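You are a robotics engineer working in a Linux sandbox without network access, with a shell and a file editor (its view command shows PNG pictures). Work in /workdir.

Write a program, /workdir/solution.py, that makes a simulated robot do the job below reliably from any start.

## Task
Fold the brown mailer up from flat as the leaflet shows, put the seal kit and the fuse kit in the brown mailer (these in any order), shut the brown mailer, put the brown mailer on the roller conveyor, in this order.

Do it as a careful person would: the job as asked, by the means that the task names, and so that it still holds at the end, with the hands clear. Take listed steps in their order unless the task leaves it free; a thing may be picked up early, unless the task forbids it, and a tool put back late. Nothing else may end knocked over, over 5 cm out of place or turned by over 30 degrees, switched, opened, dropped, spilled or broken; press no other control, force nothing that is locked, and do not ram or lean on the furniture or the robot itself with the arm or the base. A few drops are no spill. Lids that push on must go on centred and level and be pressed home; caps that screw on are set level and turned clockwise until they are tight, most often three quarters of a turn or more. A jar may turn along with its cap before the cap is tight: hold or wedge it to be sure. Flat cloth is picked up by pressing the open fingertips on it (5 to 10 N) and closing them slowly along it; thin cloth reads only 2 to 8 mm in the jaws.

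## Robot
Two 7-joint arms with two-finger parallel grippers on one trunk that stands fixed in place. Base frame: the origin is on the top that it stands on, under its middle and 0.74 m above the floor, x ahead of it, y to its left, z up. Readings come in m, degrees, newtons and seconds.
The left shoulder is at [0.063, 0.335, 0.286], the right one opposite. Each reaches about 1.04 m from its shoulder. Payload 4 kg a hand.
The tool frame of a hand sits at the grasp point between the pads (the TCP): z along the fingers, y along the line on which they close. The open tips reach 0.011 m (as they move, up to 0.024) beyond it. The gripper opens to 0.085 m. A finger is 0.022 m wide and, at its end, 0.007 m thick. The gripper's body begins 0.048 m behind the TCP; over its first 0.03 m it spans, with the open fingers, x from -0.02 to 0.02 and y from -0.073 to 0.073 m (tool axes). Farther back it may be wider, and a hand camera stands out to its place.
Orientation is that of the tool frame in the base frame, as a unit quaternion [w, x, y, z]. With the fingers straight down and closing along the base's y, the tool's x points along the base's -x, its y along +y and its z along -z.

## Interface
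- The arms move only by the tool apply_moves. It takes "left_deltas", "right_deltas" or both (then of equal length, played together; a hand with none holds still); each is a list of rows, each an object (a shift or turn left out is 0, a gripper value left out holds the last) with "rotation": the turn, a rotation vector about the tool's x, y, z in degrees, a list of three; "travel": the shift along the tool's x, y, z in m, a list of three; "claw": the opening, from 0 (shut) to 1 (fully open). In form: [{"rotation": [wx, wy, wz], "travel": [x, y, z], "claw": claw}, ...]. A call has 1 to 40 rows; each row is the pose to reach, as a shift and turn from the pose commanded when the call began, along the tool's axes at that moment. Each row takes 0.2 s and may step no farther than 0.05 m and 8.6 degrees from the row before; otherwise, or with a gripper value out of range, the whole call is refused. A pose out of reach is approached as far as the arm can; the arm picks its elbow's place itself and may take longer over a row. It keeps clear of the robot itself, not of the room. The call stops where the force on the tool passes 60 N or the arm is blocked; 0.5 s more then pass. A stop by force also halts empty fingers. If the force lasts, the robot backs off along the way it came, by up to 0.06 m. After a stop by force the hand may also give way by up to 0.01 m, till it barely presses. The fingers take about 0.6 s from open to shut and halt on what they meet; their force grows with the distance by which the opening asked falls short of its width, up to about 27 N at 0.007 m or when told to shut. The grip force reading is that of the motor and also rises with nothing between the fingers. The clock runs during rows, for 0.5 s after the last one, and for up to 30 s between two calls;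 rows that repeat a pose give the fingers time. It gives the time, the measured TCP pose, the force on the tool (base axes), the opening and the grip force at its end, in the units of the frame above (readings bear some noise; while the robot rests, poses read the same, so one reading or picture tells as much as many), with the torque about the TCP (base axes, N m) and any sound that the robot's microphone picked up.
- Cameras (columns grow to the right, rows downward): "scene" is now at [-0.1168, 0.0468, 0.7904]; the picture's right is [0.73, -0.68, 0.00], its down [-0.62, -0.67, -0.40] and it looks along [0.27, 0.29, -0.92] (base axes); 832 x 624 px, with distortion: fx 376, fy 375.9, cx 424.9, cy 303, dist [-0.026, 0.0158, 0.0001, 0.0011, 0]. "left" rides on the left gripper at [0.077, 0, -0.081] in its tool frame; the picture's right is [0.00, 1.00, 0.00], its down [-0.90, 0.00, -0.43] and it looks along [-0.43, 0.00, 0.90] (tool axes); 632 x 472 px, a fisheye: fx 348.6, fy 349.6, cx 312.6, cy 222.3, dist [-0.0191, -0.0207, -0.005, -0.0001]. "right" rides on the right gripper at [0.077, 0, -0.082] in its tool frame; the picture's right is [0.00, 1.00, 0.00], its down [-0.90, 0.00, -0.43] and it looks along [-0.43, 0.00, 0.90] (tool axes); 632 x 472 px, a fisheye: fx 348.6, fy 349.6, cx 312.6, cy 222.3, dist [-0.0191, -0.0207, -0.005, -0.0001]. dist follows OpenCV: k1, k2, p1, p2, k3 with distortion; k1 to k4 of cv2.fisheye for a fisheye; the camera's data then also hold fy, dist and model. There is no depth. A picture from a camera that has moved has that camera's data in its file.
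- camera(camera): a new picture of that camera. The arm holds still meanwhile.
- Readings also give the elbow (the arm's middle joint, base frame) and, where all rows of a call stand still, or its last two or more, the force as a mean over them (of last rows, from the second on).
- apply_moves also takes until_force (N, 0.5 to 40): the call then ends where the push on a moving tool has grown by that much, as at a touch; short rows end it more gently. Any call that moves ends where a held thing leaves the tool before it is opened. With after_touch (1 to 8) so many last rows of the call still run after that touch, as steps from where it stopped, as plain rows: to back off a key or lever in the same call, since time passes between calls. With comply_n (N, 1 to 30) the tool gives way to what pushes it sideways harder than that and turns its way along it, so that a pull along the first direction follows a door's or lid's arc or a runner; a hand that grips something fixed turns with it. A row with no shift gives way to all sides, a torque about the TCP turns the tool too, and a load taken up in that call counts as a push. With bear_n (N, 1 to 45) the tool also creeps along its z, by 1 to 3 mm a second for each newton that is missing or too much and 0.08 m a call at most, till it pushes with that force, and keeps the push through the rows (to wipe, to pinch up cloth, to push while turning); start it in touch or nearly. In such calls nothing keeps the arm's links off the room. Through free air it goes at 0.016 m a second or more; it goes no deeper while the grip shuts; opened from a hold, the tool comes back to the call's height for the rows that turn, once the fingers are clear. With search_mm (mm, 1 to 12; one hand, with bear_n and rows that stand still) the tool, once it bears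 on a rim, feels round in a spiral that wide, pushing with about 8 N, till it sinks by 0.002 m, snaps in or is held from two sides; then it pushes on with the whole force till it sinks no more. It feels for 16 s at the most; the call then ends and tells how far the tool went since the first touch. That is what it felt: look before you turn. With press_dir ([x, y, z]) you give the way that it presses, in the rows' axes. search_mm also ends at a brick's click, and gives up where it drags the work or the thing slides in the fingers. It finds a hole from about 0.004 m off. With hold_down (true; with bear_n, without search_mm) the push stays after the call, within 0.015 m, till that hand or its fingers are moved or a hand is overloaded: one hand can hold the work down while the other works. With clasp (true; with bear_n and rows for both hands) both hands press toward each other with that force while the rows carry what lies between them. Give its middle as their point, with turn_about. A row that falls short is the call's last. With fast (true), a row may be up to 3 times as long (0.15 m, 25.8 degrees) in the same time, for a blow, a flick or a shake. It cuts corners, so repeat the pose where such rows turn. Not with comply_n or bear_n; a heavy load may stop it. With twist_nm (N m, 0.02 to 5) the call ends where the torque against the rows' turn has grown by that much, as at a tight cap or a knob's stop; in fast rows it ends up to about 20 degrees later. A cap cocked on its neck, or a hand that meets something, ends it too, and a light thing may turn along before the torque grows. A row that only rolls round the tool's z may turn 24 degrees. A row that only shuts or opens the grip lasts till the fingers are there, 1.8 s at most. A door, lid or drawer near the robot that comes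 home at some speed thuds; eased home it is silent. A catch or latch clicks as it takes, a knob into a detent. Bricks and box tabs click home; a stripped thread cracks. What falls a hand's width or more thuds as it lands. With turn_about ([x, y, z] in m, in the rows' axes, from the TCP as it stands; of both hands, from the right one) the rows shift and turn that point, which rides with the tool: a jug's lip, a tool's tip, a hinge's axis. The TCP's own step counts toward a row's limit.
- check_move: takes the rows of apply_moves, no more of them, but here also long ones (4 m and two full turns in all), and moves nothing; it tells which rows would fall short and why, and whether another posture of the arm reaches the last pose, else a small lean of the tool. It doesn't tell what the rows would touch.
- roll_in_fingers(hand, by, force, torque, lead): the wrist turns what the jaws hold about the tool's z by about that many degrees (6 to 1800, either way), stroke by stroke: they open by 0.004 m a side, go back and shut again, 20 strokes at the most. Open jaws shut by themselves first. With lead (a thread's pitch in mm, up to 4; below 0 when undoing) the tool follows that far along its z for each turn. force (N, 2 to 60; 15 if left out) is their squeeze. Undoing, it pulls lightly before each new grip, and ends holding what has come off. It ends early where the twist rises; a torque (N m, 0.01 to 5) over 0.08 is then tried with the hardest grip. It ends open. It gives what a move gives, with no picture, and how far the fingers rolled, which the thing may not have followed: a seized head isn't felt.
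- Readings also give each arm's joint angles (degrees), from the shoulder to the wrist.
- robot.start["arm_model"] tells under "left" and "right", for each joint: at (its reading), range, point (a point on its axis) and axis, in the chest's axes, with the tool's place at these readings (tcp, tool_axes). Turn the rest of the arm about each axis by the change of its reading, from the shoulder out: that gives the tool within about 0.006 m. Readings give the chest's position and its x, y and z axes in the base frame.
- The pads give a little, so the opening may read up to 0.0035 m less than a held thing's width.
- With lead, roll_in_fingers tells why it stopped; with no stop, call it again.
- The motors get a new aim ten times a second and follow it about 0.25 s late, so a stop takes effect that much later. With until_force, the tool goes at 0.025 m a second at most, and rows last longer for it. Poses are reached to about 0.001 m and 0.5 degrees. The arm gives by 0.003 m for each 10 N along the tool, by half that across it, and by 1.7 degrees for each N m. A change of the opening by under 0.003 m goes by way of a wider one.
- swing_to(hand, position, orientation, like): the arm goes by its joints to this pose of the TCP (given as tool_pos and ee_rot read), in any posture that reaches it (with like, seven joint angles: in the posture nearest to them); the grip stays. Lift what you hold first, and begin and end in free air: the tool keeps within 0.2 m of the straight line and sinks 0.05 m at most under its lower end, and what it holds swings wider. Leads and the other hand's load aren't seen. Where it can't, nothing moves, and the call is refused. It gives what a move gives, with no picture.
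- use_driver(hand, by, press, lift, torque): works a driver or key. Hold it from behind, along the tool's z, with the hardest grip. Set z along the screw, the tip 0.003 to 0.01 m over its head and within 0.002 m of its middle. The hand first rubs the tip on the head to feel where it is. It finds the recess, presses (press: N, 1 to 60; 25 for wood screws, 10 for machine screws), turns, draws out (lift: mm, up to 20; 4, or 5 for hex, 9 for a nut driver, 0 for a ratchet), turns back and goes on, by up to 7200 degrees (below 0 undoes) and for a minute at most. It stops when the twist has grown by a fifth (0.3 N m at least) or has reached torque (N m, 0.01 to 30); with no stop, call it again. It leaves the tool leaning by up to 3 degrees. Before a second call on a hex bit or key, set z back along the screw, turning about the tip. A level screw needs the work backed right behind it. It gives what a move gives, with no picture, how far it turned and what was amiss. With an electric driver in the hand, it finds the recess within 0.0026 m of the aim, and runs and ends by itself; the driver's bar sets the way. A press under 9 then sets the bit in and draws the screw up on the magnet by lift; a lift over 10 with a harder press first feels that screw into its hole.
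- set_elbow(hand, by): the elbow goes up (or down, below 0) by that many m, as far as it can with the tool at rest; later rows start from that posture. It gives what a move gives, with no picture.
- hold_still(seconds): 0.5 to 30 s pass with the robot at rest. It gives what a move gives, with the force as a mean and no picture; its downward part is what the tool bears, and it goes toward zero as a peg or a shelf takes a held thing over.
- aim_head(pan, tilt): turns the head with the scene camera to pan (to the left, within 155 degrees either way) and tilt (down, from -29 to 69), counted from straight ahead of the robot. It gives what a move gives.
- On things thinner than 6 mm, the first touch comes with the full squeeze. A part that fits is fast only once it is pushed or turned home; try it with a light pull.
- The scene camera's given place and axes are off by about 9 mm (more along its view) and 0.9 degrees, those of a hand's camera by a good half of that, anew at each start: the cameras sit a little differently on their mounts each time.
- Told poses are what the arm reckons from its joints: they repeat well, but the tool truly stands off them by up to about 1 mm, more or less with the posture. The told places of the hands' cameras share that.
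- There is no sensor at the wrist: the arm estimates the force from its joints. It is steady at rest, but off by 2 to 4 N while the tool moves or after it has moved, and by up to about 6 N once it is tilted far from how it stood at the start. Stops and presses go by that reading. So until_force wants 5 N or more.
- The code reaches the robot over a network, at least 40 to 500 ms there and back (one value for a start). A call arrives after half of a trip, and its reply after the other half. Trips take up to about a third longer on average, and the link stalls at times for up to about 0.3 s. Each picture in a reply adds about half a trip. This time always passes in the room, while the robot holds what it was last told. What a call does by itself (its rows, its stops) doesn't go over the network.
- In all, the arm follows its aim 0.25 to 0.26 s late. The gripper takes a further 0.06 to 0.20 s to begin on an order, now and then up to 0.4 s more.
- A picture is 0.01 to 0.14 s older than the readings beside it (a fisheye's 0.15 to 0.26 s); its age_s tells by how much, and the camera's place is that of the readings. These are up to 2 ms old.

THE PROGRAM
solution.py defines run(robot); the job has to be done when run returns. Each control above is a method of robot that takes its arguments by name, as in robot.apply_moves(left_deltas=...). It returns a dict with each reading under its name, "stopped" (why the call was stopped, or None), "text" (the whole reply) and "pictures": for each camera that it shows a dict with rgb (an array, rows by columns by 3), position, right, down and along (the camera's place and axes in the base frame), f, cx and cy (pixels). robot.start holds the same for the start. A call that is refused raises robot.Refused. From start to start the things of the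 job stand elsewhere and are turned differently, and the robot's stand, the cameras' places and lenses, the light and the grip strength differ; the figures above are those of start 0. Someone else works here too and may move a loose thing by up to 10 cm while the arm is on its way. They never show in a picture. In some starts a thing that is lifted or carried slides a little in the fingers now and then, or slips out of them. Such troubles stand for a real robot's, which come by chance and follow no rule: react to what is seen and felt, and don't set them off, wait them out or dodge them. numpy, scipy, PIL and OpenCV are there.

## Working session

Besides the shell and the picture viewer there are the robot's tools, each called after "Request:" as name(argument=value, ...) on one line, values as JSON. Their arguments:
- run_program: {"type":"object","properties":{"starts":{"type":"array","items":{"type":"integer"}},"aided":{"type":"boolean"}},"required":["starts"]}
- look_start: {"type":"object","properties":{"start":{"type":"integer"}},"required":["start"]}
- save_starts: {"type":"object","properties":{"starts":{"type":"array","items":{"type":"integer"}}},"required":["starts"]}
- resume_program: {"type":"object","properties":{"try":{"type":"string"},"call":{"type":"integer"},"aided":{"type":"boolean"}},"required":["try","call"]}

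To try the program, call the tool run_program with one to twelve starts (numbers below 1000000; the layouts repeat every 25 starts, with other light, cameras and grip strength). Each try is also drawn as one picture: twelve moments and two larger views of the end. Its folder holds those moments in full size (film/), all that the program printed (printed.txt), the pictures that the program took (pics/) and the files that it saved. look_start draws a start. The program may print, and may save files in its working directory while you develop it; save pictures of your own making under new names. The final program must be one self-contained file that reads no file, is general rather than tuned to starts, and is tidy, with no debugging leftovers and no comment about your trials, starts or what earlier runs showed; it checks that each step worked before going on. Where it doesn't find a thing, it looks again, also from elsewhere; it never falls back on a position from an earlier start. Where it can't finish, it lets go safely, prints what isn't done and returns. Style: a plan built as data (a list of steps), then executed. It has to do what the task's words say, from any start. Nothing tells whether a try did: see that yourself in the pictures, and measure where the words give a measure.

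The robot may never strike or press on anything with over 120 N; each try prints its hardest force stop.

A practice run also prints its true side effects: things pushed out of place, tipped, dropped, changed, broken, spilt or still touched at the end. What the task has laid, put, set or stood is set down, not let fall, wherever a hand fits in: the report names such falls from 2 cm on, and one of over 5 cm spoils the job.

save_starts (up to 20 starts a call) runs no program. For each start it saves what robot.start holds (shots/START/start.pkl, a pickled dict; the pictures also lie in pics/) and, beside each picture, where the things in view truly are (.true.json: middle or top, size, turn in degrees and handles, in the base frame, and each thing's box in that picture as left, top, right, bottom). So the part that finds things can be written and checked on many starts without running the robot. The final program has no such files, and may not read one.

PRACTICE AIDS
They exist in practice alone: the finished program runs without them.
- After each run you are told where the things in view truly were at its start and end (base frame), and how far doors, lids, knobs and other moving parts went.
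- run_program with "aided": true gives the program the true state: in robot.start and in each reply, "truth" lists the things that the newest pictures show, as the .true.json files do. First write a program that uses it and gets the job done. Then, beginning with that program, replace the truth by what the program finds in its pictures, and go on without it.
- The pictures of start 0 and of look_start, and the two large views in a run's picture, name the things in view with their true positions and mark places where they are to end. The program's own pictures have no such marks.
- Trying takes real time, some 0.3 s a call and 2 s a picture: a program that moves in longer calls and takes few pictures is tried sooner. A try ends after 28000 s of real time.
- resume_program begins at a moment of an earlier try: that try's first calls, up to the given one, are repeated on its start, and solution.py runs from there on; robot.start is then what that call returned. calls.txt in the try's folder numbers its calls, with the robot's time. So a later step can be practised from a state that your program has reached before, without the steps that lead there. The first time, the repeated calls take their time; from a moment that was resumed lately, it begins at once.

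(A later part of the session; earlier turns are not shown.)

Request:
run_program(starts=[22], aided=true)

```text
start 22: the program crashed; ended at 0 s after 1 calls; force stops 0; side effects: none; picture: runs/011_start22/film.png
truly, at the start (base frame, m): brown mailer middle [0.217, 0.152, 0.002], turned 112.0 degrees; seal kit middle [0.292, -0.174, 0.009], turned -92.0 degrees; brown mailer inside top [0.214, 0.15, 0.003], turned 112.0 degrees; fuse kit middle [0.153, -0.103, 0.009], turned -75.0 degrees; roller conveyor top [0.135, 0.575, 0.05], turned 90.0 degrees; brown mailer left front ear middle [0.334, 0.081, 0.002], turned to -0.0 degrees (shut 90.0, open 0.0); brown mailer left wall top middle [0.273, 0.012, 0.002], turned to 0.0 degrees (shut 90.0, open 0.0); brown mailer left inner wall middle [0.285, -0.018, 0.002], turned to 0.0 degrees (shut 90.0, open 0.0); brown mailer left outer wall middle [0.261, 0.042, 0.002], turned to -0.0 degrees (shut 90.0, open 0.0); brown mailer front wall middle [0.295, 0.183, 0.002], turned to 0.0 degrees (shut 90.0, open 0.0); first dispatch roller middle [0.337, 0.575, 0.038], turned to 0.0 degrees (shut 0.0, open 360.0); second dispatch roller middle [0.306, 0.575, 0.038], turned to 0.0 degrees (shut 0.0, open 360.0); third dispatch roller middle [0.275, 0.575, 0.038], turned to 0.0 degrees (shut 0.0, open 360.0); brown mailer left back ear middle [0.181, 0.02, 0.002], turned to 0.0 degrees (shut 90.0, open 0.0); fourth dispatch roller middle [0.244, 0.575, 0.038], turned to 0.0 degrees (shut 0.0, open 360.0); fifth dispatch roller middle [0.213, 0.575, 0.038], turned to 0.0 degrees (shut 0.0, open 360.0)
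truly, at the end (base frame, m): brown mailer middle [0.217, 0.152, 0.002], turned 112.0 degrees; seal kit middle [0.292, -0.174, 0.009], turned -92.0 degrees; brown mailer inside top [0.214, 0.15, 0.003], turned 112.0 degrees; fuse kit middle [0.153, -0.103, 0.009], turned -75.0 degrees; roller conveyor top [0.135, 0.575, 0.05], turned 90.0 degrees; brown mailer left front ear middle [0.334, 0.081, 0.002], turned to -0.0 degrees (shut 90.0, open 0.0); brown mailer left wall top middle [0.273, 0.012, 0.002], turned to 0.0 degrees (shut 90.0, open 0.0); brown mailer left inner wall middle [0.285, -0.018, 0.002], turned to 0.0 degrees (shut 90.0, open 0.0); brown mailer left outer wall middle [0.261, 0.042, 0.002], turned to -0.0 degrees (shut 90.0, open 0.0); brown mailer front wall middle [0.295, 0.183, 0.002], turned to 0.0 degrees (shut 90.0, open 0.0); first dispatch roller middle [0.337, 0.575, 0.038], turned to 0.0 degrees (shut 0.0, open 360.0); second dispatch roller middle [0.306, 0.575, 0.038], turned to 0.0 degrees (shut 0.0, open 360.0); third dispatch roller middle [0.275, 0.575, 0.038], turned to 0.0 degrees (shut 0.0, open 360.0); brown mailer left back ear middle [0.181, 0.02, 0.002], turned to 0.0 degrees (shut 90.0, open 0.0); fourth dispatch roller middle [0.244, 0.575, 0.038], turned to 0.0 degrees (shut 0.0, open 360.0); fifth dispatch roller middle [0.213, 0.575, 0.038], turned to 0.0 degrees (shut 0.0, open 360.0)
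truly, parts that move: brown mailer left front ear turns from 90 (shut) to 0 (open) degrees: -0 at the start, -0 to -0 on the way, -0 at the end; brown mailer left wall top turns from 90 (shut) to 0 (open) degrees: 0 at the start, 0 to 0 on the way, 0 at the end; brown mailer left inner wall turns from 90 (shut) to 0 (open) degrees: 0 at the start, 0 to 0 on the way, 0 at the end; brown mailer left outer wall turns from 90 (shut) to 0 (open) degrees: -0 at the start, -0 to -0 on the way, -0 at the end; brown mailer front wall turns from 90 (shut) to 0 (open) degrees: 0 at the start, 0 to 0 on the way, 0 at the end; first dispatch roller turns from 0 (shut) to 360 (open) degrees: 0 at the start, 0 to 0 on the way, 0 at the end; second dispatch roller turns from 0 (shut) to 360 (open) degrees: 0 at the start, 0 to 0 on the way, 0 at the end; third dispatch roller turns from 0 (shut) to 360 (open) degrees: 0 at the start, 0 to 0 on the way, 0 at the end
   T [0.217, 0.152, 0.002] 112.0 0 F=0 LBe=0 LFe=-0 Li=0 Lo=-0 Lt=0
Traceback (most recent call last):
  File "solution.py", line 197, in run
    front_wall(b,F,'right','left')
    ~~~~~~~~~~^^^^^^^^^^^^^^^^^^^^
  File "solution.py", line 160, in front_wall
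    hold(b,H,F,0,0.025,aim(F,Y,(0,11)),1)
    ~~~~^^^^^^^^^^^^^^^^^^^^^^^^^^^^^^^^^
  File "solution.py", line 141, in hold
    travel(b,h,tip(F.p(x,y,0.08),R,claw),high); b.go(h,tip(F.p(x,y,0.012),R,claw))
    ~~~~~~^^^^^^^^^^^^^^^^^^^^^^^^^^^^^^^^^^^^
  File "solution.py", line 130, in travel
    cost=10*max(0,excess(h,[b.cmd[h]]+b.rows(h,way,0.045,8),b.last[h+'_joint angles'])+2)+bow*50+abs(yaw)/100
                                                            ~~~~~~^^^^^^^^^^^^^^^^^^^
KeyError: 'right_joint angles'
```

```bash
cd /workdir; ls; ls w runs; cat w/lib.py
```

```text
__pycache__
pics
runs
shots
solution.py
start0
w
runs:
003_start2
004_start2
005_start6
006_start14
007_start8
008_start22
009_start22
010_start22
011_start22

w:
a.png
cam.py
e1.py
geo.py
kin.py
leaf.png
lib.py
mk
o.py
ph.py
sheet.py
sheet0.png
sheet1.png
sheet2.png
sheet3.png
sheet4.png
t.py
import numpy as np, cv2
from scipy.spatial.transform import Rotation as Rot
np.set_printoptions(suppress=True,precision=4,linewidth=200)
HANDS=('left','right')
UP=np.array([0,0,1.])
def V(*a): return np.array(a,float)
def unit(v): v=np.asarray(v,float); return v/np.linalg.norm(v)
def rot(axis,deg): return Rot.from_rotvec(unit(axis)*np.radians(deg)).as_matrix()
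def quat(R):
    q=Rot.from_matrix(R).as_quat(); return [float(q[3]),float(q[0]),float(q[1]),float(q[2])]
def unquat(q): return Rot.from_quat([q[1],q[2],q[3],q[0]]).as_matrix()
def axes(z,x):
    z=unit(z); x=np.asarray(x,float); x=unit(x-z*(x@z)); return np.array([x,np.cross(z,x),z]).T
def reach(claw):
    dy=0.037-0.0426*(1-claw); return 0.011+np.sqrt(0.0575**2-dy*dy)-0.044
class Bot:
    def __init__(s,robot):
        s.robot=robot; s.last=robot.start; s.cmd={}
        for h in HANDS: s.sync(h,float(np.clip(s.last[h+'_width']/0.085,0,1)))
    def pose(s,h): return np.array(s.last[h+'_tool_pos'],float),unquat(s.last[h+'_ee_rot'])
    def force(s,h): return np.array(s.last[h+'_force'],float)
    def sync(s,h,claw=None): s.cmd[h]=(*s.pose(h),s.cmd[h][2] if claw is None else claw)
    def rows(s,h,way,step=0.03,turn=7.):
        out=[]; p0,R0,c0=s.cmd[h]
        for p,R,c in way:
            p=p0 if p is None else np.asarray(p,float); R=R0 if R is None else R; c=c0 if c is None else c
            w=Rot.from_matrix(R0.T@R).as_rotvec()
            n=max(1,int(np.ceil(np.linalg.norm(p-p0)/step)),int(np.ceil(np.degrees(np.linalg.norm(w))/turn)))
            out+=[(p0+(p-p0)*k/n,R0@Rot.from_rotvec(w*k/n).as_matrix(),c0+(c-c0)*k/n) for k in range(1,n+1)]
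            p0,R0,c0=p,R,c
        return out
    def play(s,paths,**kw):
        n=max(map(len,paths.values()))
        paths={h:r+[r[-1]]*(n-len(r)) for h,r in paths.items()}
        for k in range(0,n,40):
            args={}
            for h,r in paths.items():
                p0,R0,_=s.cmd[h]
                args[h+'_deltas']=[dict(travel=(R0.T@(p-p0)).tolist(),rotation=np.degrees(Rot.from_matrix(R0.T@R).as_rotvec()).tolist(),claw=float(c)) for p,R,c in r[k:k+40]]
            s.last=s.robot.apply_moves(**args,**kw)
            for h,r in paths.items():
                s.cmd[h]=r[k:k+40][-1]
                if s.last['stopped'] or 'bear_n' in kw: s.sync(h)
            if s.last['stopped']: return s.last['stopped']
    def go(s,h,*way,step=0.03,turn=7.,**kw):
        rows=s.rows(h,way,step,turn); why=s.play({h:rows},**kw)
        if why and 'left the tool' in why:
            k=int(np.argmin([np.linalg.norm(r[0]-s.cmd[h][0]) for r in rows])); why=s.play({h:s.rows(h,rows[k:],step,turn)},**kw)
        return why
    def fine(s,h,n=1):
        for _ in range(n):
            goal=s.cmd[h]; s.go(h,goal,goal); s.sync(h); s.go(h,goal,goal)
    def swing(s,h,p,R,like=None):
        kw={} if like is None else dict(like=[float(x) for x in like])
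        s.last=s.robot.swing_to(hand=h,position=[float(x) for x in p],orientation=quat(R),**kw); s.cmd[h]=(np.array(p,float),R,s.cmd[h][2])
    def look(s,cam):
        s.last=s.robot.camera(camera=cam); return s.last['pictures'][cam]
    def say(s,tag,*hs):
        t=f"{tag} t={s.last['time']:.0f}"
        for h in hs:
            p,R=s.pose(h); t+=f" | {h[0]} p={p} e={((p-s.cmd[h][0])*1000).round(1)} F={s.force(h)} w={s.last[h+'_width']}"
        extra=[l for l in s.last['text'].split('\n') if not l.startswith(('time','left_','right_','chest','head','pictures','truth','stopped')) and 'joints allow' not in l]
        print(t,(s.last['stopped'] or '')[:75],*extra)
SHORT={'brown mailer ':'','left ':'L','right ':'R',' wall':'','front':'F','back':'B',' ear':'e','outer':'o','inner':'i','wall top':'t','lid wing':'w','tuck flap':'tuck'}
def truth(b,cams=('scene',),show=True):
    d={}
    for c in cams:
        b.look(c)
        t=b.last.get('truth',[])
        if isinstance(t,dict): t=t.get('things',t)
        for x in t: d[x['name']]=x
    def sh(n):
        for a,c in SHORT.items(): n=n.replace(a,c)
        return n
    if show:
        m=d.get('brown mailer',{})
        print('   T',m.get('centre'),m.get('yaw'),m.get('tilt'),' '.join(f"{sh(n)}={x['now']:.0f}" for n,x in sorted(d.items()) if 'mailer' in n and 'now' in x))
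    return d
class Frame:
    def __init__(s,c,yaw): s.c=V(c[0],c[1],0); s.yaw=yaw; s.R=rot(UP,yaw)
    def p(s,*a): return s.c+s.R@V(*a)
    def d(s,*a): return s.R@V(*a)
    def loc(s,p): return s.R.T@(np.asarray(p)-s.c)
def tip(p,R,claw): return (p-R[:,2]*reach(claw),R,claw)

def finger(p,R,claw,x=0.,side=0.,out=0.0035):
    return (p-R@V(x,side*(0.0425*claw+out),reach(claw)),R,claw)
def frame(b,cam):
    d=truth(b,(cam,)); m=d['brown mailer']; return Frame(m['centre'],m['yaw'])
```

```bash
cd /workdir; cat w/kin.py; cat w/ph.py; cat w/e1.py; cat w/sheet.py; cat w/cam.py
```

```text
LINK=(0.4208,0.3143,0.3095)
RANGE=np.array([[-175,175],[-126,126],[-175,175],[2,145],[-175,175],[-117,117],[-175,175]],float)
SIDE={'left':1.,'right':-1.}
def shoulder(h): return V(0.06,0.33*SIDE[h],0.2857)
def Rz(a): c,s=np.cos(a),np.sin(a); return np.array([[c,-s,0],[s,c,0],[0,0,1]])
def Ry(a): c,s=np.cos(a),np.sin(a); return np.array([[c,0,s],[0,1,0],[-s,0,c]])
def ik(h,p,R,swivel=0.,flip=False):
    """joint angles (deg), elbow, wrist; None if out of reach"""
    S=shoulder(h); W=p-R[:,2]*LINK[2]; d=np.linalg.norm(W-S); a,b,_=LINK
    if not abs(a-b)<d<a+b: return None
    n=(W-S)/d; u=rot(n,swivel)@unit(UP-n*n[2]); k=(a*a-b*b+d*d)/(2*d)
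    E=S+n*k+u*np.sqrt(a*a-k*k); e=(E-S)/a; f=(W-E)/b
    q1=np.arctan2(e[1],e[0]); q2=np.arccos(e[2])
    if e[:2]@(W-S)[:2]<0: q1,q2=np.arctan2(-e[1],-e[0]),-q2
    M=Rz(q1)@Ry(q2); g=M.T@f; q3=np.arctan2(g[1],g[0]); q4=np.arccos(np.clip(g[2],-1,1))
    M=M@Rz(q3)@Ry(q4); g=M.T@R[:,2]; q5=np.arctan2(g[1],g[0]); q6=np.arccos(np.clip(g[2],-1,1))
    if flip: q5,q6=np.arctan2(-g[1],-g[0]),-q6
    M=M@Rz(q5)@Ry(q6); g=M.T@-R[:,0]; q7=np.arctan2(g[1],g[0]); s=SIDE[h]
    return np.degrees([-s*q1,q2,s*q3,q4,s*q5,q6,s*q7]),E,W
def joints_along(h,rows):
    qs=[]
    for p,R,_ in rows:
        r=ik(h,p,R)
        if r is None: return None
        qs.append(r[0])
    return np.degrees(np.unwrap(np.radians(qs),axis=0))
def excess(h,rows,q0=None):
    q=joints_along(h,rows)
    if q is None: return 999.
    if q0 is not None: q[:,6]+=360*np.round((q0[6]-q[0,6])/360)
    return float(max((q-RANGE[:,1]).max(),(RANGE[:,0]-q).max()))
def travel(b,h,goal,high=0.0):
    """up, across (turning whichever way the wrist allows), and down to goal"""
    p0,R0,c0=b.cmd[h]; p1,R1,c1=goal; z=max(high,p0[2],p1[2]); best=None
    w=Rot.from_matrix(R1@R0.T).as_quat(); tw=(np.degrees(2*np.arctan2(w[2],w[3]))+180)%360-180
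    for yaw in (tw,tw-360*np.sign(tw)):
        rest=Rot.from_matrix((rot(UP,yaw)@R0).T@R1).as_rotvec()
        for bow in (0,0.06,0.12,0.2):
            a,e=V(*p0[:2],z),V(*p1[:2],z); n=int(max(np.linalg.norm(e-a)*(1+3*bow)/0.04,abs(yaw)/7,np.degrees(np.linalg.norm(rest))/5,1))+1
            way=[(a,R0,c0)]+[(a+(e-a)*t+V(bow*np.sin(np.pi*t),0,0),rot(UP,yaw*t)@R0@Rot.from_rotvec(rest*t).as_matrix(),c1) for t in np.linspace(0,1,n+1)[1:]]+[goal]
            cost=10*max(0,excess(h,[b.cmd[h]]+b.rows(h,way,0.045,8),b.last[h+'_joint angles'])+2)+bow*50+abs(yaw)/100
            if best is None or cost<best[0]: best=cost,way
    if best[0]>15: print('travel excess',h,round(best[0]))
    return b.go(h,*best[1],step=0.045,turn=8)
X,Y=V(1,0,0),V(0,1,0)
STILL=(None,None,None)
def aim(F,cam,lean=(0,0)):
    """fingers down, camera toward cam, top leaning by (toward x, toward y) degrees of frame F"""
    R=axes(-UP,cam); a=np.hypot(*lean)
    return F.R@(rot(V(-lean[1],lean[0],0),a)@R if a else R)
def hold(b,h,F,x,y,R,claw,N=30,high=0.15):
    travel(b,h,tip(F.p(x,y,0.08),R,claw),high); b.go(h,tip(F.p(x,y,0.012),R,claw))
    b.go(h,tip(F.p(x,y,-0.01),R,claw),until_force=6,step=0.002)
    b.go(h,*[STILL]*5,bear_n=N,hold_down=True,press_dir=(R.T@-UP).tolist()); b.say('hold',h)
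def unhold(b,h,up=0.1):
    b.go(h,(b.cmd[h][0]+0.015*UP,None,None),STILL); b.sync(h); b.go(h,(b.cmd[h][0]+up*UP,None,None))
def polar(a,r): return r*np.cos(np.radians(a)),r*np.sin(np.radians(a))
def ledge(b,h,G,L,c=0.55,high=0.15):
    """G: frame at the hinge, panel along -y, L long. Ends with the edge on finger B, 10 mm up."""
    R0=aim(G,-Y); A=np.sign(R0[:,1]@G.d(1,0,0)); half=0.0425*c+0.0035
    R=rot(UP,6)@R0
    P=lambda y,z,R: finger(G.p(half,y,z),R,c,-0.011,A)
    travel(b,h,P(-L-0.008,0.08,R),high); b.go(h,P(-L-0.008,0.006,R)); b.fine(h)
    b.go(h,P(-L-0.008,-0.003,R),until_force=5,step=0.002); b.say('touch',h)
    z=max(b.pose(h)[0][2]-reach(c),-0.001)+0.0005
    b.go(h,P(-L-0.008,z,R),STILL,P(-L+0.003,z,R),step=0.003); b.say('edge',h)
    roll=rot(G.d(0,-1,0),9); y=-L+0.0035
    b.go(h,P(y,z+0.0095,roll@R),P(y,z+0.0095,roll@R0),finger(G.p(-half,y,z+0.001),rot(UP,-6)@roll@R0,c,-0.011,-A),step=0.002,turn=2); b.say('ledge',h)
    return R0,A,half
def front_wall(b,F,H,h):
    hold(b,H,F,0,0.025,aim(F,Y,(0,11)),1)
    G=Frame(F.p(0,-0.054,0),F.yaw); L=0.0585; c=0.55
    R0,A,half=ledge(b,h,G,L,c); truth(b,(h,))
    way=[]
    for a in (20,30,40,50,60,70):
        t=min(1,(a-10)/30); R=rot(G.d(1,0,0),min(22,(a-10)*0.6))@rot(UP,-6*(1-t))@rot(G.d(0,-1,0),9*(1-t))@R0
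        y,z=polar(a,L-0.003*(1-t)); way.append(finger(G.p(-half,-y,z+0.0015)+R[:,2]*0.009,R,c,-0.011,-A))
    b.go(h,*way,step=0.004,turn=3); b.say('70',h); truth(b,(h,))
    def P(a,r=0.047):
        y,z=polar(a,r); dz,dy=polar(a,0.0015); return finger(G.p(0,-y-dy,0.0015+z-dz),R,c,-0.011,0)
    b.go(h,*[P(a) for a in np.linspace(80,152,12)],*[STILL]*25); b.say('over',h); truth(b,(h,))
    b.go(h,*[P(a) for a in np.linspace(150,65,8)]); truth(b,(h,))
    b.go(h,(b.cmd[h][0]+0.08*UP,None,None)); unhold(b,H)
def carry(b,h,F,T,cam=1,lean=8):
    """pinch the front wall and slide the blank from frame F to T"""
    P=lambda F,z,c: tip(F.p(0.03,-0.054-z*np.tan(np.radians(lean)),z),aim(F,cam*X,(0,-lean)),c)
    travel(b,h,P(F,0.09,0.45),0.15); b.go(h,P(F,0.03,0.45)); b.go(h,P(F,0.03,0),STILL,STILL); b.say('pinch',h)
    b.go(h,*[P(Frame(F.c+(T.c-F.c)*t,F.yaw+(T.yaw-F.yaw)*t),0.03,0) for t in np.linspace(0,1,30)]); b.say('slid',h)
    b.go(h,P(T,0.03,0.45),STILL,STILL); b.go(h,P(T,0.1,0.45))
def back_wall(b,F,H,h):
    hold(b,H,F,0,-0.018,aim(F,-Y,(0,-15)),1)
    G=Frame(F.p(0,0.054,0),F.yaw+180); L=0.215; c=0.55
    R0,A,half=ledge(b,h,G,L,c); truth(b,(h,))
    way=[]
    for a,r,lean in ((6,0.211,4),(10,0.210,12),(16,0.209,25),(24,0.208,38),(32,0.206,48),(40,0.204,52)):
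        t=min(1,a/16); R=rot(G.d(1,0,0),lean)@rot(UP,-6*(1-t))@rot(G.d(0,-1,0),9*(1-t))@R0
        y,z=polar(a,r); way.append(finger(G.p(-half,-y,z+0.0015)+R[:,2]*0.011,R,c,-0.011,-A))
    b.go(h,*way,step=0.008,turn=3); b.say('40',h); truth(b,(h,'scene'))
    def P(a,r,lean):
        y,z=polar(a,r); dz,dy=polar(a,0.0015); return finger(G.p(0,-y-dy,0.0015+z-dz),rot(G.d(1,0,0),lean)@R0,c,-0.011,0)
    b.go(h,P(48,0.16,52),P(58,0.11,52),P(72,0.052,50),step=0.008,turn=3); b.say('72',h); truth(b,(h,'scene'))
    b.go(h,*[P(a,0.047,50-(a-72)*0.2) for a in np.linspace(80,152,16)],*[STILL]*24); b.say('over',h,H); truth(b,(h,'scene'))
    b.go(h,*[P(a,0.047,50-(a-72)*0.2) for a in np.linspace(150,75,8)]); b.go(h,P(25,0.17,45)); truth(b,(h,'scene'))
    b.go(h,P(45,0.3,20)); unhold(b,H,0.2)
def run(robot):
    b=Bot(robot)
    F=frame(b,'scene')
    front_wall(b,F,'right','left')
    F=frame(b,'left')
    travel(b,'left',(V(0.42,0.4,0.25),axes(-UP,X),0.5))
    carry(b,'right',F,Frame((0.28,0.07),-45))
    F=frame(b,'right')
    back_wall(b,F,'right','left')
    frame(b,'right')
import sys,glob
from PIL import Image, ImageDraw
# usage: sheet.py run pattern [scale] [cols] [from] [to]
run=sorted(glob.glob(f'runs/{sys.argv[1]}*'))[-1]; fs=sorted(glob.glob(f'{run}/{sys.argv[2]}.png'))
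sc=float(sys.argv[3]) if len(sys.argv)>3 else 1; cols=int(sys.argv[4]) if len(sys.argv)>4 else 3
if len(sys.argv)>5: fs=fs[int(sys.argv[5]):int(sys.argv[6]) if len(sys.argv)>6 else None]
w,h=int(632*sc),int(472*sc)
W=Image.new('RGB',(w*cols,h*((len(fs)+cols-1)//cols)))
for j,f in enumerate(fs):
    im=Image.open(f).convert('RGB').resize((w,h),Image.LANCZOS); ImageDraw.Draw(im).text((3,3),f.split('/')[-1],fill=(255,255,0)); W.paste(im,((j%cols)*w,(j//cols)*h))
W.save('w/a.png'); print(len(fs),W.size)
import numpy as np, cv2, json, pickle
from PIL import Image
def project(c,P):
    P=np.asarray(P,float); d=P-np.asarray(c['position'])
    x=d@np.asarray(c['right']); y=d@np.asarray(c['down']); z=d@np.asarray(c['along']); k=c['dist']
    if c['model']=='fisheye':
        r=np.hypot(x,y)+1e-12; t=np.arctan2(r,z); s=t*(1+k[0]*t**2+k[1]*t**4+k[2]*t**6+k[3]*t**8)/r; u,v=x*s,y*s; bad=t>1.25
    else:
        bad=z<0.02; z=np.where(bad,1,z); a,b=x/z,y/z; r2=a*a+b*b; g=1+k[0]*r2+k[1]*r2**2+k[4]*r2**3
        u=a*g+2*k[2]*a*b+k[3]*(r2+2*a*a); v=b*g+k[2]*(r2+2*b*b)+2*k[3]*a*b
    u=np.where(bad,-9,u)
    return np.stack([c['f']*u+c['cx'],c['fy']*v+c['cy']],-1)
def load(png):
    c=json.load(open(png[:-4]+'.json')); c['rgb']=np.array(Image.open(png).convert('RGB')); return c
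def ortho(c,x0,x1,y0,y1,res,z=0):
    X,Y=np.meshgrid(np.arange(x1,x0,-res),np.arange(y1,y0,-res),indexing='ij')
    uv=project(c,np.stack([X,Y,0*X+z],-1)).astype(np.float32)
    return cv2.remap(c['rgb'],uv[...,0],uv[...,1],cv2.INTER_CUBIC)
```

View /workdir/start0/pics/000_scene.png

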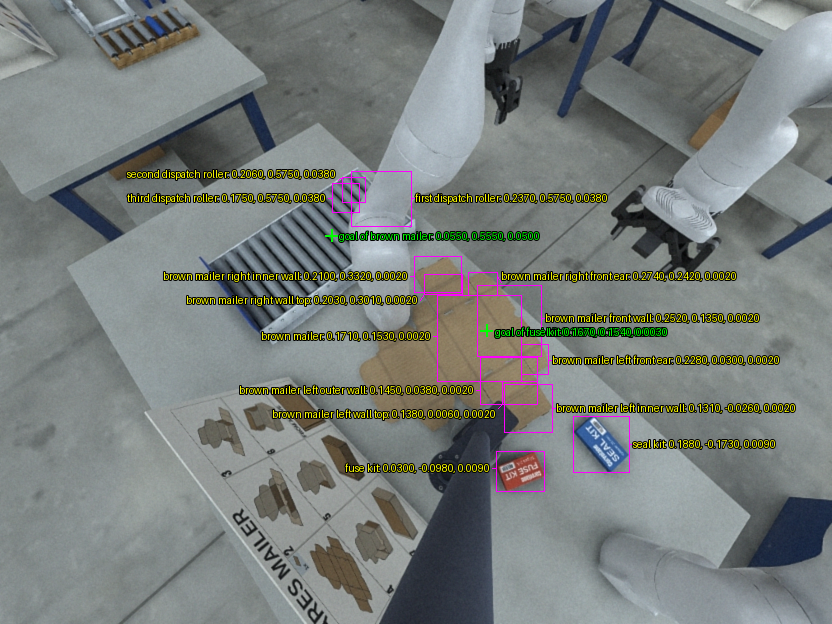

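```bash
cd /workdir; python3 - <<'E'
s=open('w/lib.py').read()
s=s.replace("s.last=s.robot.camera(camera=cam); return s.last['pictures'][cam]","s.last={**s.last,**s.robot.camera(camera=cam)}; return s.last['pictures'][cam]")
open('w/lib.py','w').write(s)
E
w/mk; cat w/mk
```

```text
cd /workdir; cat w/lib.py w/kin.py w/ph.py w/e1.py > solution.py; python3 -m py_compile solution.py
```

Request:
run_program(starts=[22], aided=true)

```text
start 22: the program ran to its end; ended at 119 s after 63 calls; force stops 0; side effects: none; picture: runs/012_start22/film.png
truly, at the start (base frame, m): brown mailer middle [0.217, 0.152, 0.002], turned 112.0 degrees; seal kit middle [0.292, -0.174, 0.009], turned -92.0 degrees; brown mailer inside top [0.214, 0.15, 0.003], turned 112.0 degrees; fuse kit middle [0.153, -0.103, 0.009], turned -75.0 degrees; roller conveyor top [0.135, 0.575, 0.05], turned 90.0 degrees; brown mailer left front ear middle [0.334, 0.081, 0.002], turned to -0.0 degrees (shut 90.0, open 0.0); brown mailer left wall top middle [0.273, 0.012, 0.002], turned to 0.0 degrees (shut 90.0, open 0.0); brown mailer left inner wall middle [0.285, -0.018, 0.002], turned to 0.0 degrees (shut 90.0, open 0.0); brown mailer left outer wall middle [0.261, 0.042, 0.002], turned to -0.0 degrees (shut 90.0, open 0.0); brown mailer front wall middle [0.295, 0.183, 0.002], turned to 0.0 degrees (shut 90.0, open 0.0); first dispatch roller middle [0.337, 0.575, 0.038], turned to 0.0 degrees (shut 0.0, open 360.0); second dispatch roller middle [0.306, 0.575, 0.038], turned to 0.0 degrees (shut 0.0, open 360.0); third dispatch roller middle [0.275, 0.575, 0.038], turned to 0.0 degrees (shut 0.0, open 360.0); brown mailer left back ear middle [0.181, 0.02, 0.002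], turned to 0.0 degrees (shut 90.0, open 0.0); fourth dispatch roller middle [0.244, 0.575, 0.038], turned to 0.0 degrees (shut 0.0, open 360.0); fifth dispatch roller middle [0.213, 0.575, 0.038], turned to 0.0 degrees (shut 0.0, open 360.0)
truly, at the end (base frame, m): brown mailer middle [0.234, 0.024, 0.002], turned -44.0 degrees; seal kit middle [0.292, -0.174, 0.009], turned -92.0 degrees; brown mailer inside top [0.237, 0.027, 0.003], turned -44.0 degrees; fuse kit middle [0.132, -0.109, 0.009], turned -48.0 degrees; roller conveyor top [0.135, 0.575, 0.05], turned 90.0 degrees; brown mailer tuck flap middle [0.308, 0.101, 0.145], turned to -24.6 degrees (shut 90.0, open 0.0); brown mailer lid middle [0.307, 0.1, 0.069], turned to 81.7 degrees (shut 90.0, open 0.0); brown mailer left lid wing middle [0.236, 0.168, 0.069], turned to -1.4 degrees (shut 90.0, open 0.0); brown mailer right lid wing middle [0.378, 0.032, 0.069], turned to -1.4 degrees (shut 90.0, open 0.0); brown mailer back wall middle [0.291, 0.084, 0.009], turned to 14.9 degrees (shut 90.0, open 0.0); brown mailer front wall middle [0.194, -0.018, 0.03], turned to 81.8 degrees (shut 90.0, open 0.0); brown mailer left back ear middle [0.212, 0.157, 0.009], turned to 0.4 degrees (shut 90.0, open 0.0); brown mailer right back ear middle [0.369, 0.007, 0.009], turned to 0.1 degrees (shut 90.0, open 0.0); brown mailer left front ear middle [0.113, 0.053, 0.029], turned to -11.1 degrees (shut 90.0, open 0.0); brown mailer right front ear middle [0.269, -0.096, 0.029], turned to -11.1 degrees (shut 90.0, open 0.0); brown mailer left outer wall middle [0.149, 0.105, 0.002], turned to 0.0 degrees (shut 90.0, open 0.0)
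truly, parts that move: brown mailer left front ear turns from 90 (shut) to 0 (open) degrees: -0 at the start, -26.9 to -0 on the way, -11.1 at the end; brown mailer left wall top turns from 90 (shut) to 0 (open) degrees: 0 at the start, 0 to 0 on the way, 0 at the end; brown mailer left inner wall turns from 90 (shut) to 0 (open) degrees: 0 at the start, 0 to 0 on the way, -0 at the end; brown mailer left outer wall turns from 90 (shut) to 0 (open) degrees: -0 at the start, -0 to 0.7 on the way, 0 at the end; brown mailer front wall turns from 90 (shut) to 0 (open) degrees: 0 at the start, 0 to 146.1 on the way, 81.8 at the end; first dispatch roller turns from 0 (shut) to 360 (open) degrees: 0 at the start, 0 to 0 on the way, 0 at the end; second dispatch roller turns from 0 (shut) to 360 (open) degrees: 0 at the start, 0 to 0 on the way, 0 at the end; third dispatch roller turns from 0 (shut) to 360 (open) degrees: 0 at the start, 0 to 0 on the way, 0 at the end
[1.7 1.  1.3] w=0.0472 stopped in row 5 (left hand): the force on the tool changed by as much as w
edge t=21 | l p=[0.3345 0.1998 0.0227] e=[3.7 0.4 0.7] F=[7.2 3.9 0.4] w=0.0472 
ledge t=24 | l p=[0.3356 0.194  0.0265] e=[ 3.3  0.8 -0.4] F=[5.9 5.7 0.9] w=0.0468 
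   T [0.217, 0.152, 0.002] 112.0 0 B=0 F=8 LBe=0 LFe=0 Lo=0 Lt=-0 lid=-0 RBe=0 RFe=-0 Rw=-0 Ro=0 Rt=-0
70 t=28 | l p=[0.3026 0.1854 0.0642] e=[3.1 0.1 0.1] F=[6.  2.7 1.5] w=0.0476 
   T [0.217, 0.152, 0.002] 112.0 0 B=0 F=69 LBe=0 LFe=0 Lo=0 Lt=-0 lid=-0 RBe=0 RFe=-0 Rw=-0 Ro=0 Rt=-0
over t=36 | l p=[0.2488 0.1639 0.0444] e=[2.6 0.1 3.5] F=[ 5.3  3.  10.4] w=0.0476 
   T [0.217, 0.152, 0.002] 112.0 0 B=0 F=146 LBe=0 LFe=-27 Lo=0 Lt=-0 lid=-0 RBe=0 RFe=-27 Rw=-0 Ro=0 Rt=-0
   T [0.217, 0.152, 0.002] 112.0 0 B=0 F=84 LBe=0 LFe=-11 Lo=0 Lt=-0 lid=-0 RBe=0 RFe=-11 Rw=-0 Ro=0 Rt=-0
   T [0.217, 0.152, 0.002] 112.0 0 B=0 F=84 LBe=0 LFe=-11 Lw=-0 Lo=0 Lt=-0 lid=-0 RBe=0 RFe=-11 Ro=0 Rt=-0
pinch t=52 | r p=[0.2624 0.2034 0.0525] e=[-0.5  0.5 -1.5] F=[-1.   0.7  0.9] w=0.0027 
slid t=59 | r p=[0.2574 0.0052 0.0531] e=[-0.3 -0.  -0.9] F=[-0.3  1.8  1.8] w=0.0027 
   T [0.279, 0.07, 0.002] -45.0 0 B=0 F=82 LBe=0 LFe=-11 Lo=0 Lt=0 RBe=0 RFe=-11 Ri=-0 Ro=0 Rt=-0
hold t=76 | r p=[0.2644 0.0554 0.0157] e=[0. 0. 0.] F=[-3.6 -6.7 29.6] w=0.0854 
touch t=84 | l p=[0.4836 0.2761 0.0182] e=[-0.1 -0.4 -0.5] F=[ 2.9  0.9 -0.1] w=0.0472 
edge t=85 | l p=[0.4794 0.2722 0.0214] e=[3.5 3.5 0.2] F=[7.6 6.9 1.2] w=0.0472 
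ledge t=88 | l p=[0.4826 0.2677 0.0265] e=[2.9 4.  0.4] F=[7.1 6.8 1.9] w=0.0468 
   T [0.28, 0.07, 0.002] -45.0 0 B=1 F=82 LBe=0 LFe=-11 Lo=0 lid=2 RBe=0 RFe=-11 Rw=0 Ro=0 tuck=0
40 t=94 | l p=[0.4385 0.2292 0.13  ] e=[ 0.1 -0.2 -0.5] F=[2.2 3.1 1. ] w=0.0472 
   T [0.28, 0.07, 0.002] -45.0 0 B=31 F=82 LBe=0 LFe=-11 Lw=0 Lo=0 lid=13 RFe=-11 Rw=0 Ro=0 tuck=4
72 t=99 | l p=[0.353  0.1432 0.0567] e=[6.7 5.9 0.7] F=[10.3 14.   7.8] w=0.048 
   T [0.28, 0.07, 0.002] -45.0 0 B=15 F=82 LFe=-11 Lw=0 Lo=0 lid=120 RBe=0 RFe=-11 Rw=0 Ro=0 tuck=-6
over t=108 | l p=[0.3046 0.0946 0.0377] e=[1.2 0.2 1. ] F=[4.  2.6 8.7] w=0.0881 | r p=[0.2623 0.0544 0.0156] e=[-2.1 -1.  -0.1] F=[-7.7 -8.3 31.3] w=0.0862 
   T [0.277, 0.067, 0.002] -45.0 0 B=27 F=82 LBe=0 LFe=-11 Lw=-8 Lo=1 lid=139 RBe=0 RFe=-11 Rw=-8 tuck=-45
   T [0.278, 0.068, 0.002] -45.0 0 B=19 F=82 LBe=0 LFe=-11 Lw=-2 Lo=1 lid=133 RFe=-11 Rw=-2 Ro=0 tuck=-21
   T [0.234, 0.024, 0.002] -44.0 0 B=15 F=82 LBe=0 LFe=-11 Lw=-1 Lo=0 lid=82 RBe=0 RFe=-11 Rw=-1 tuck=-25
```

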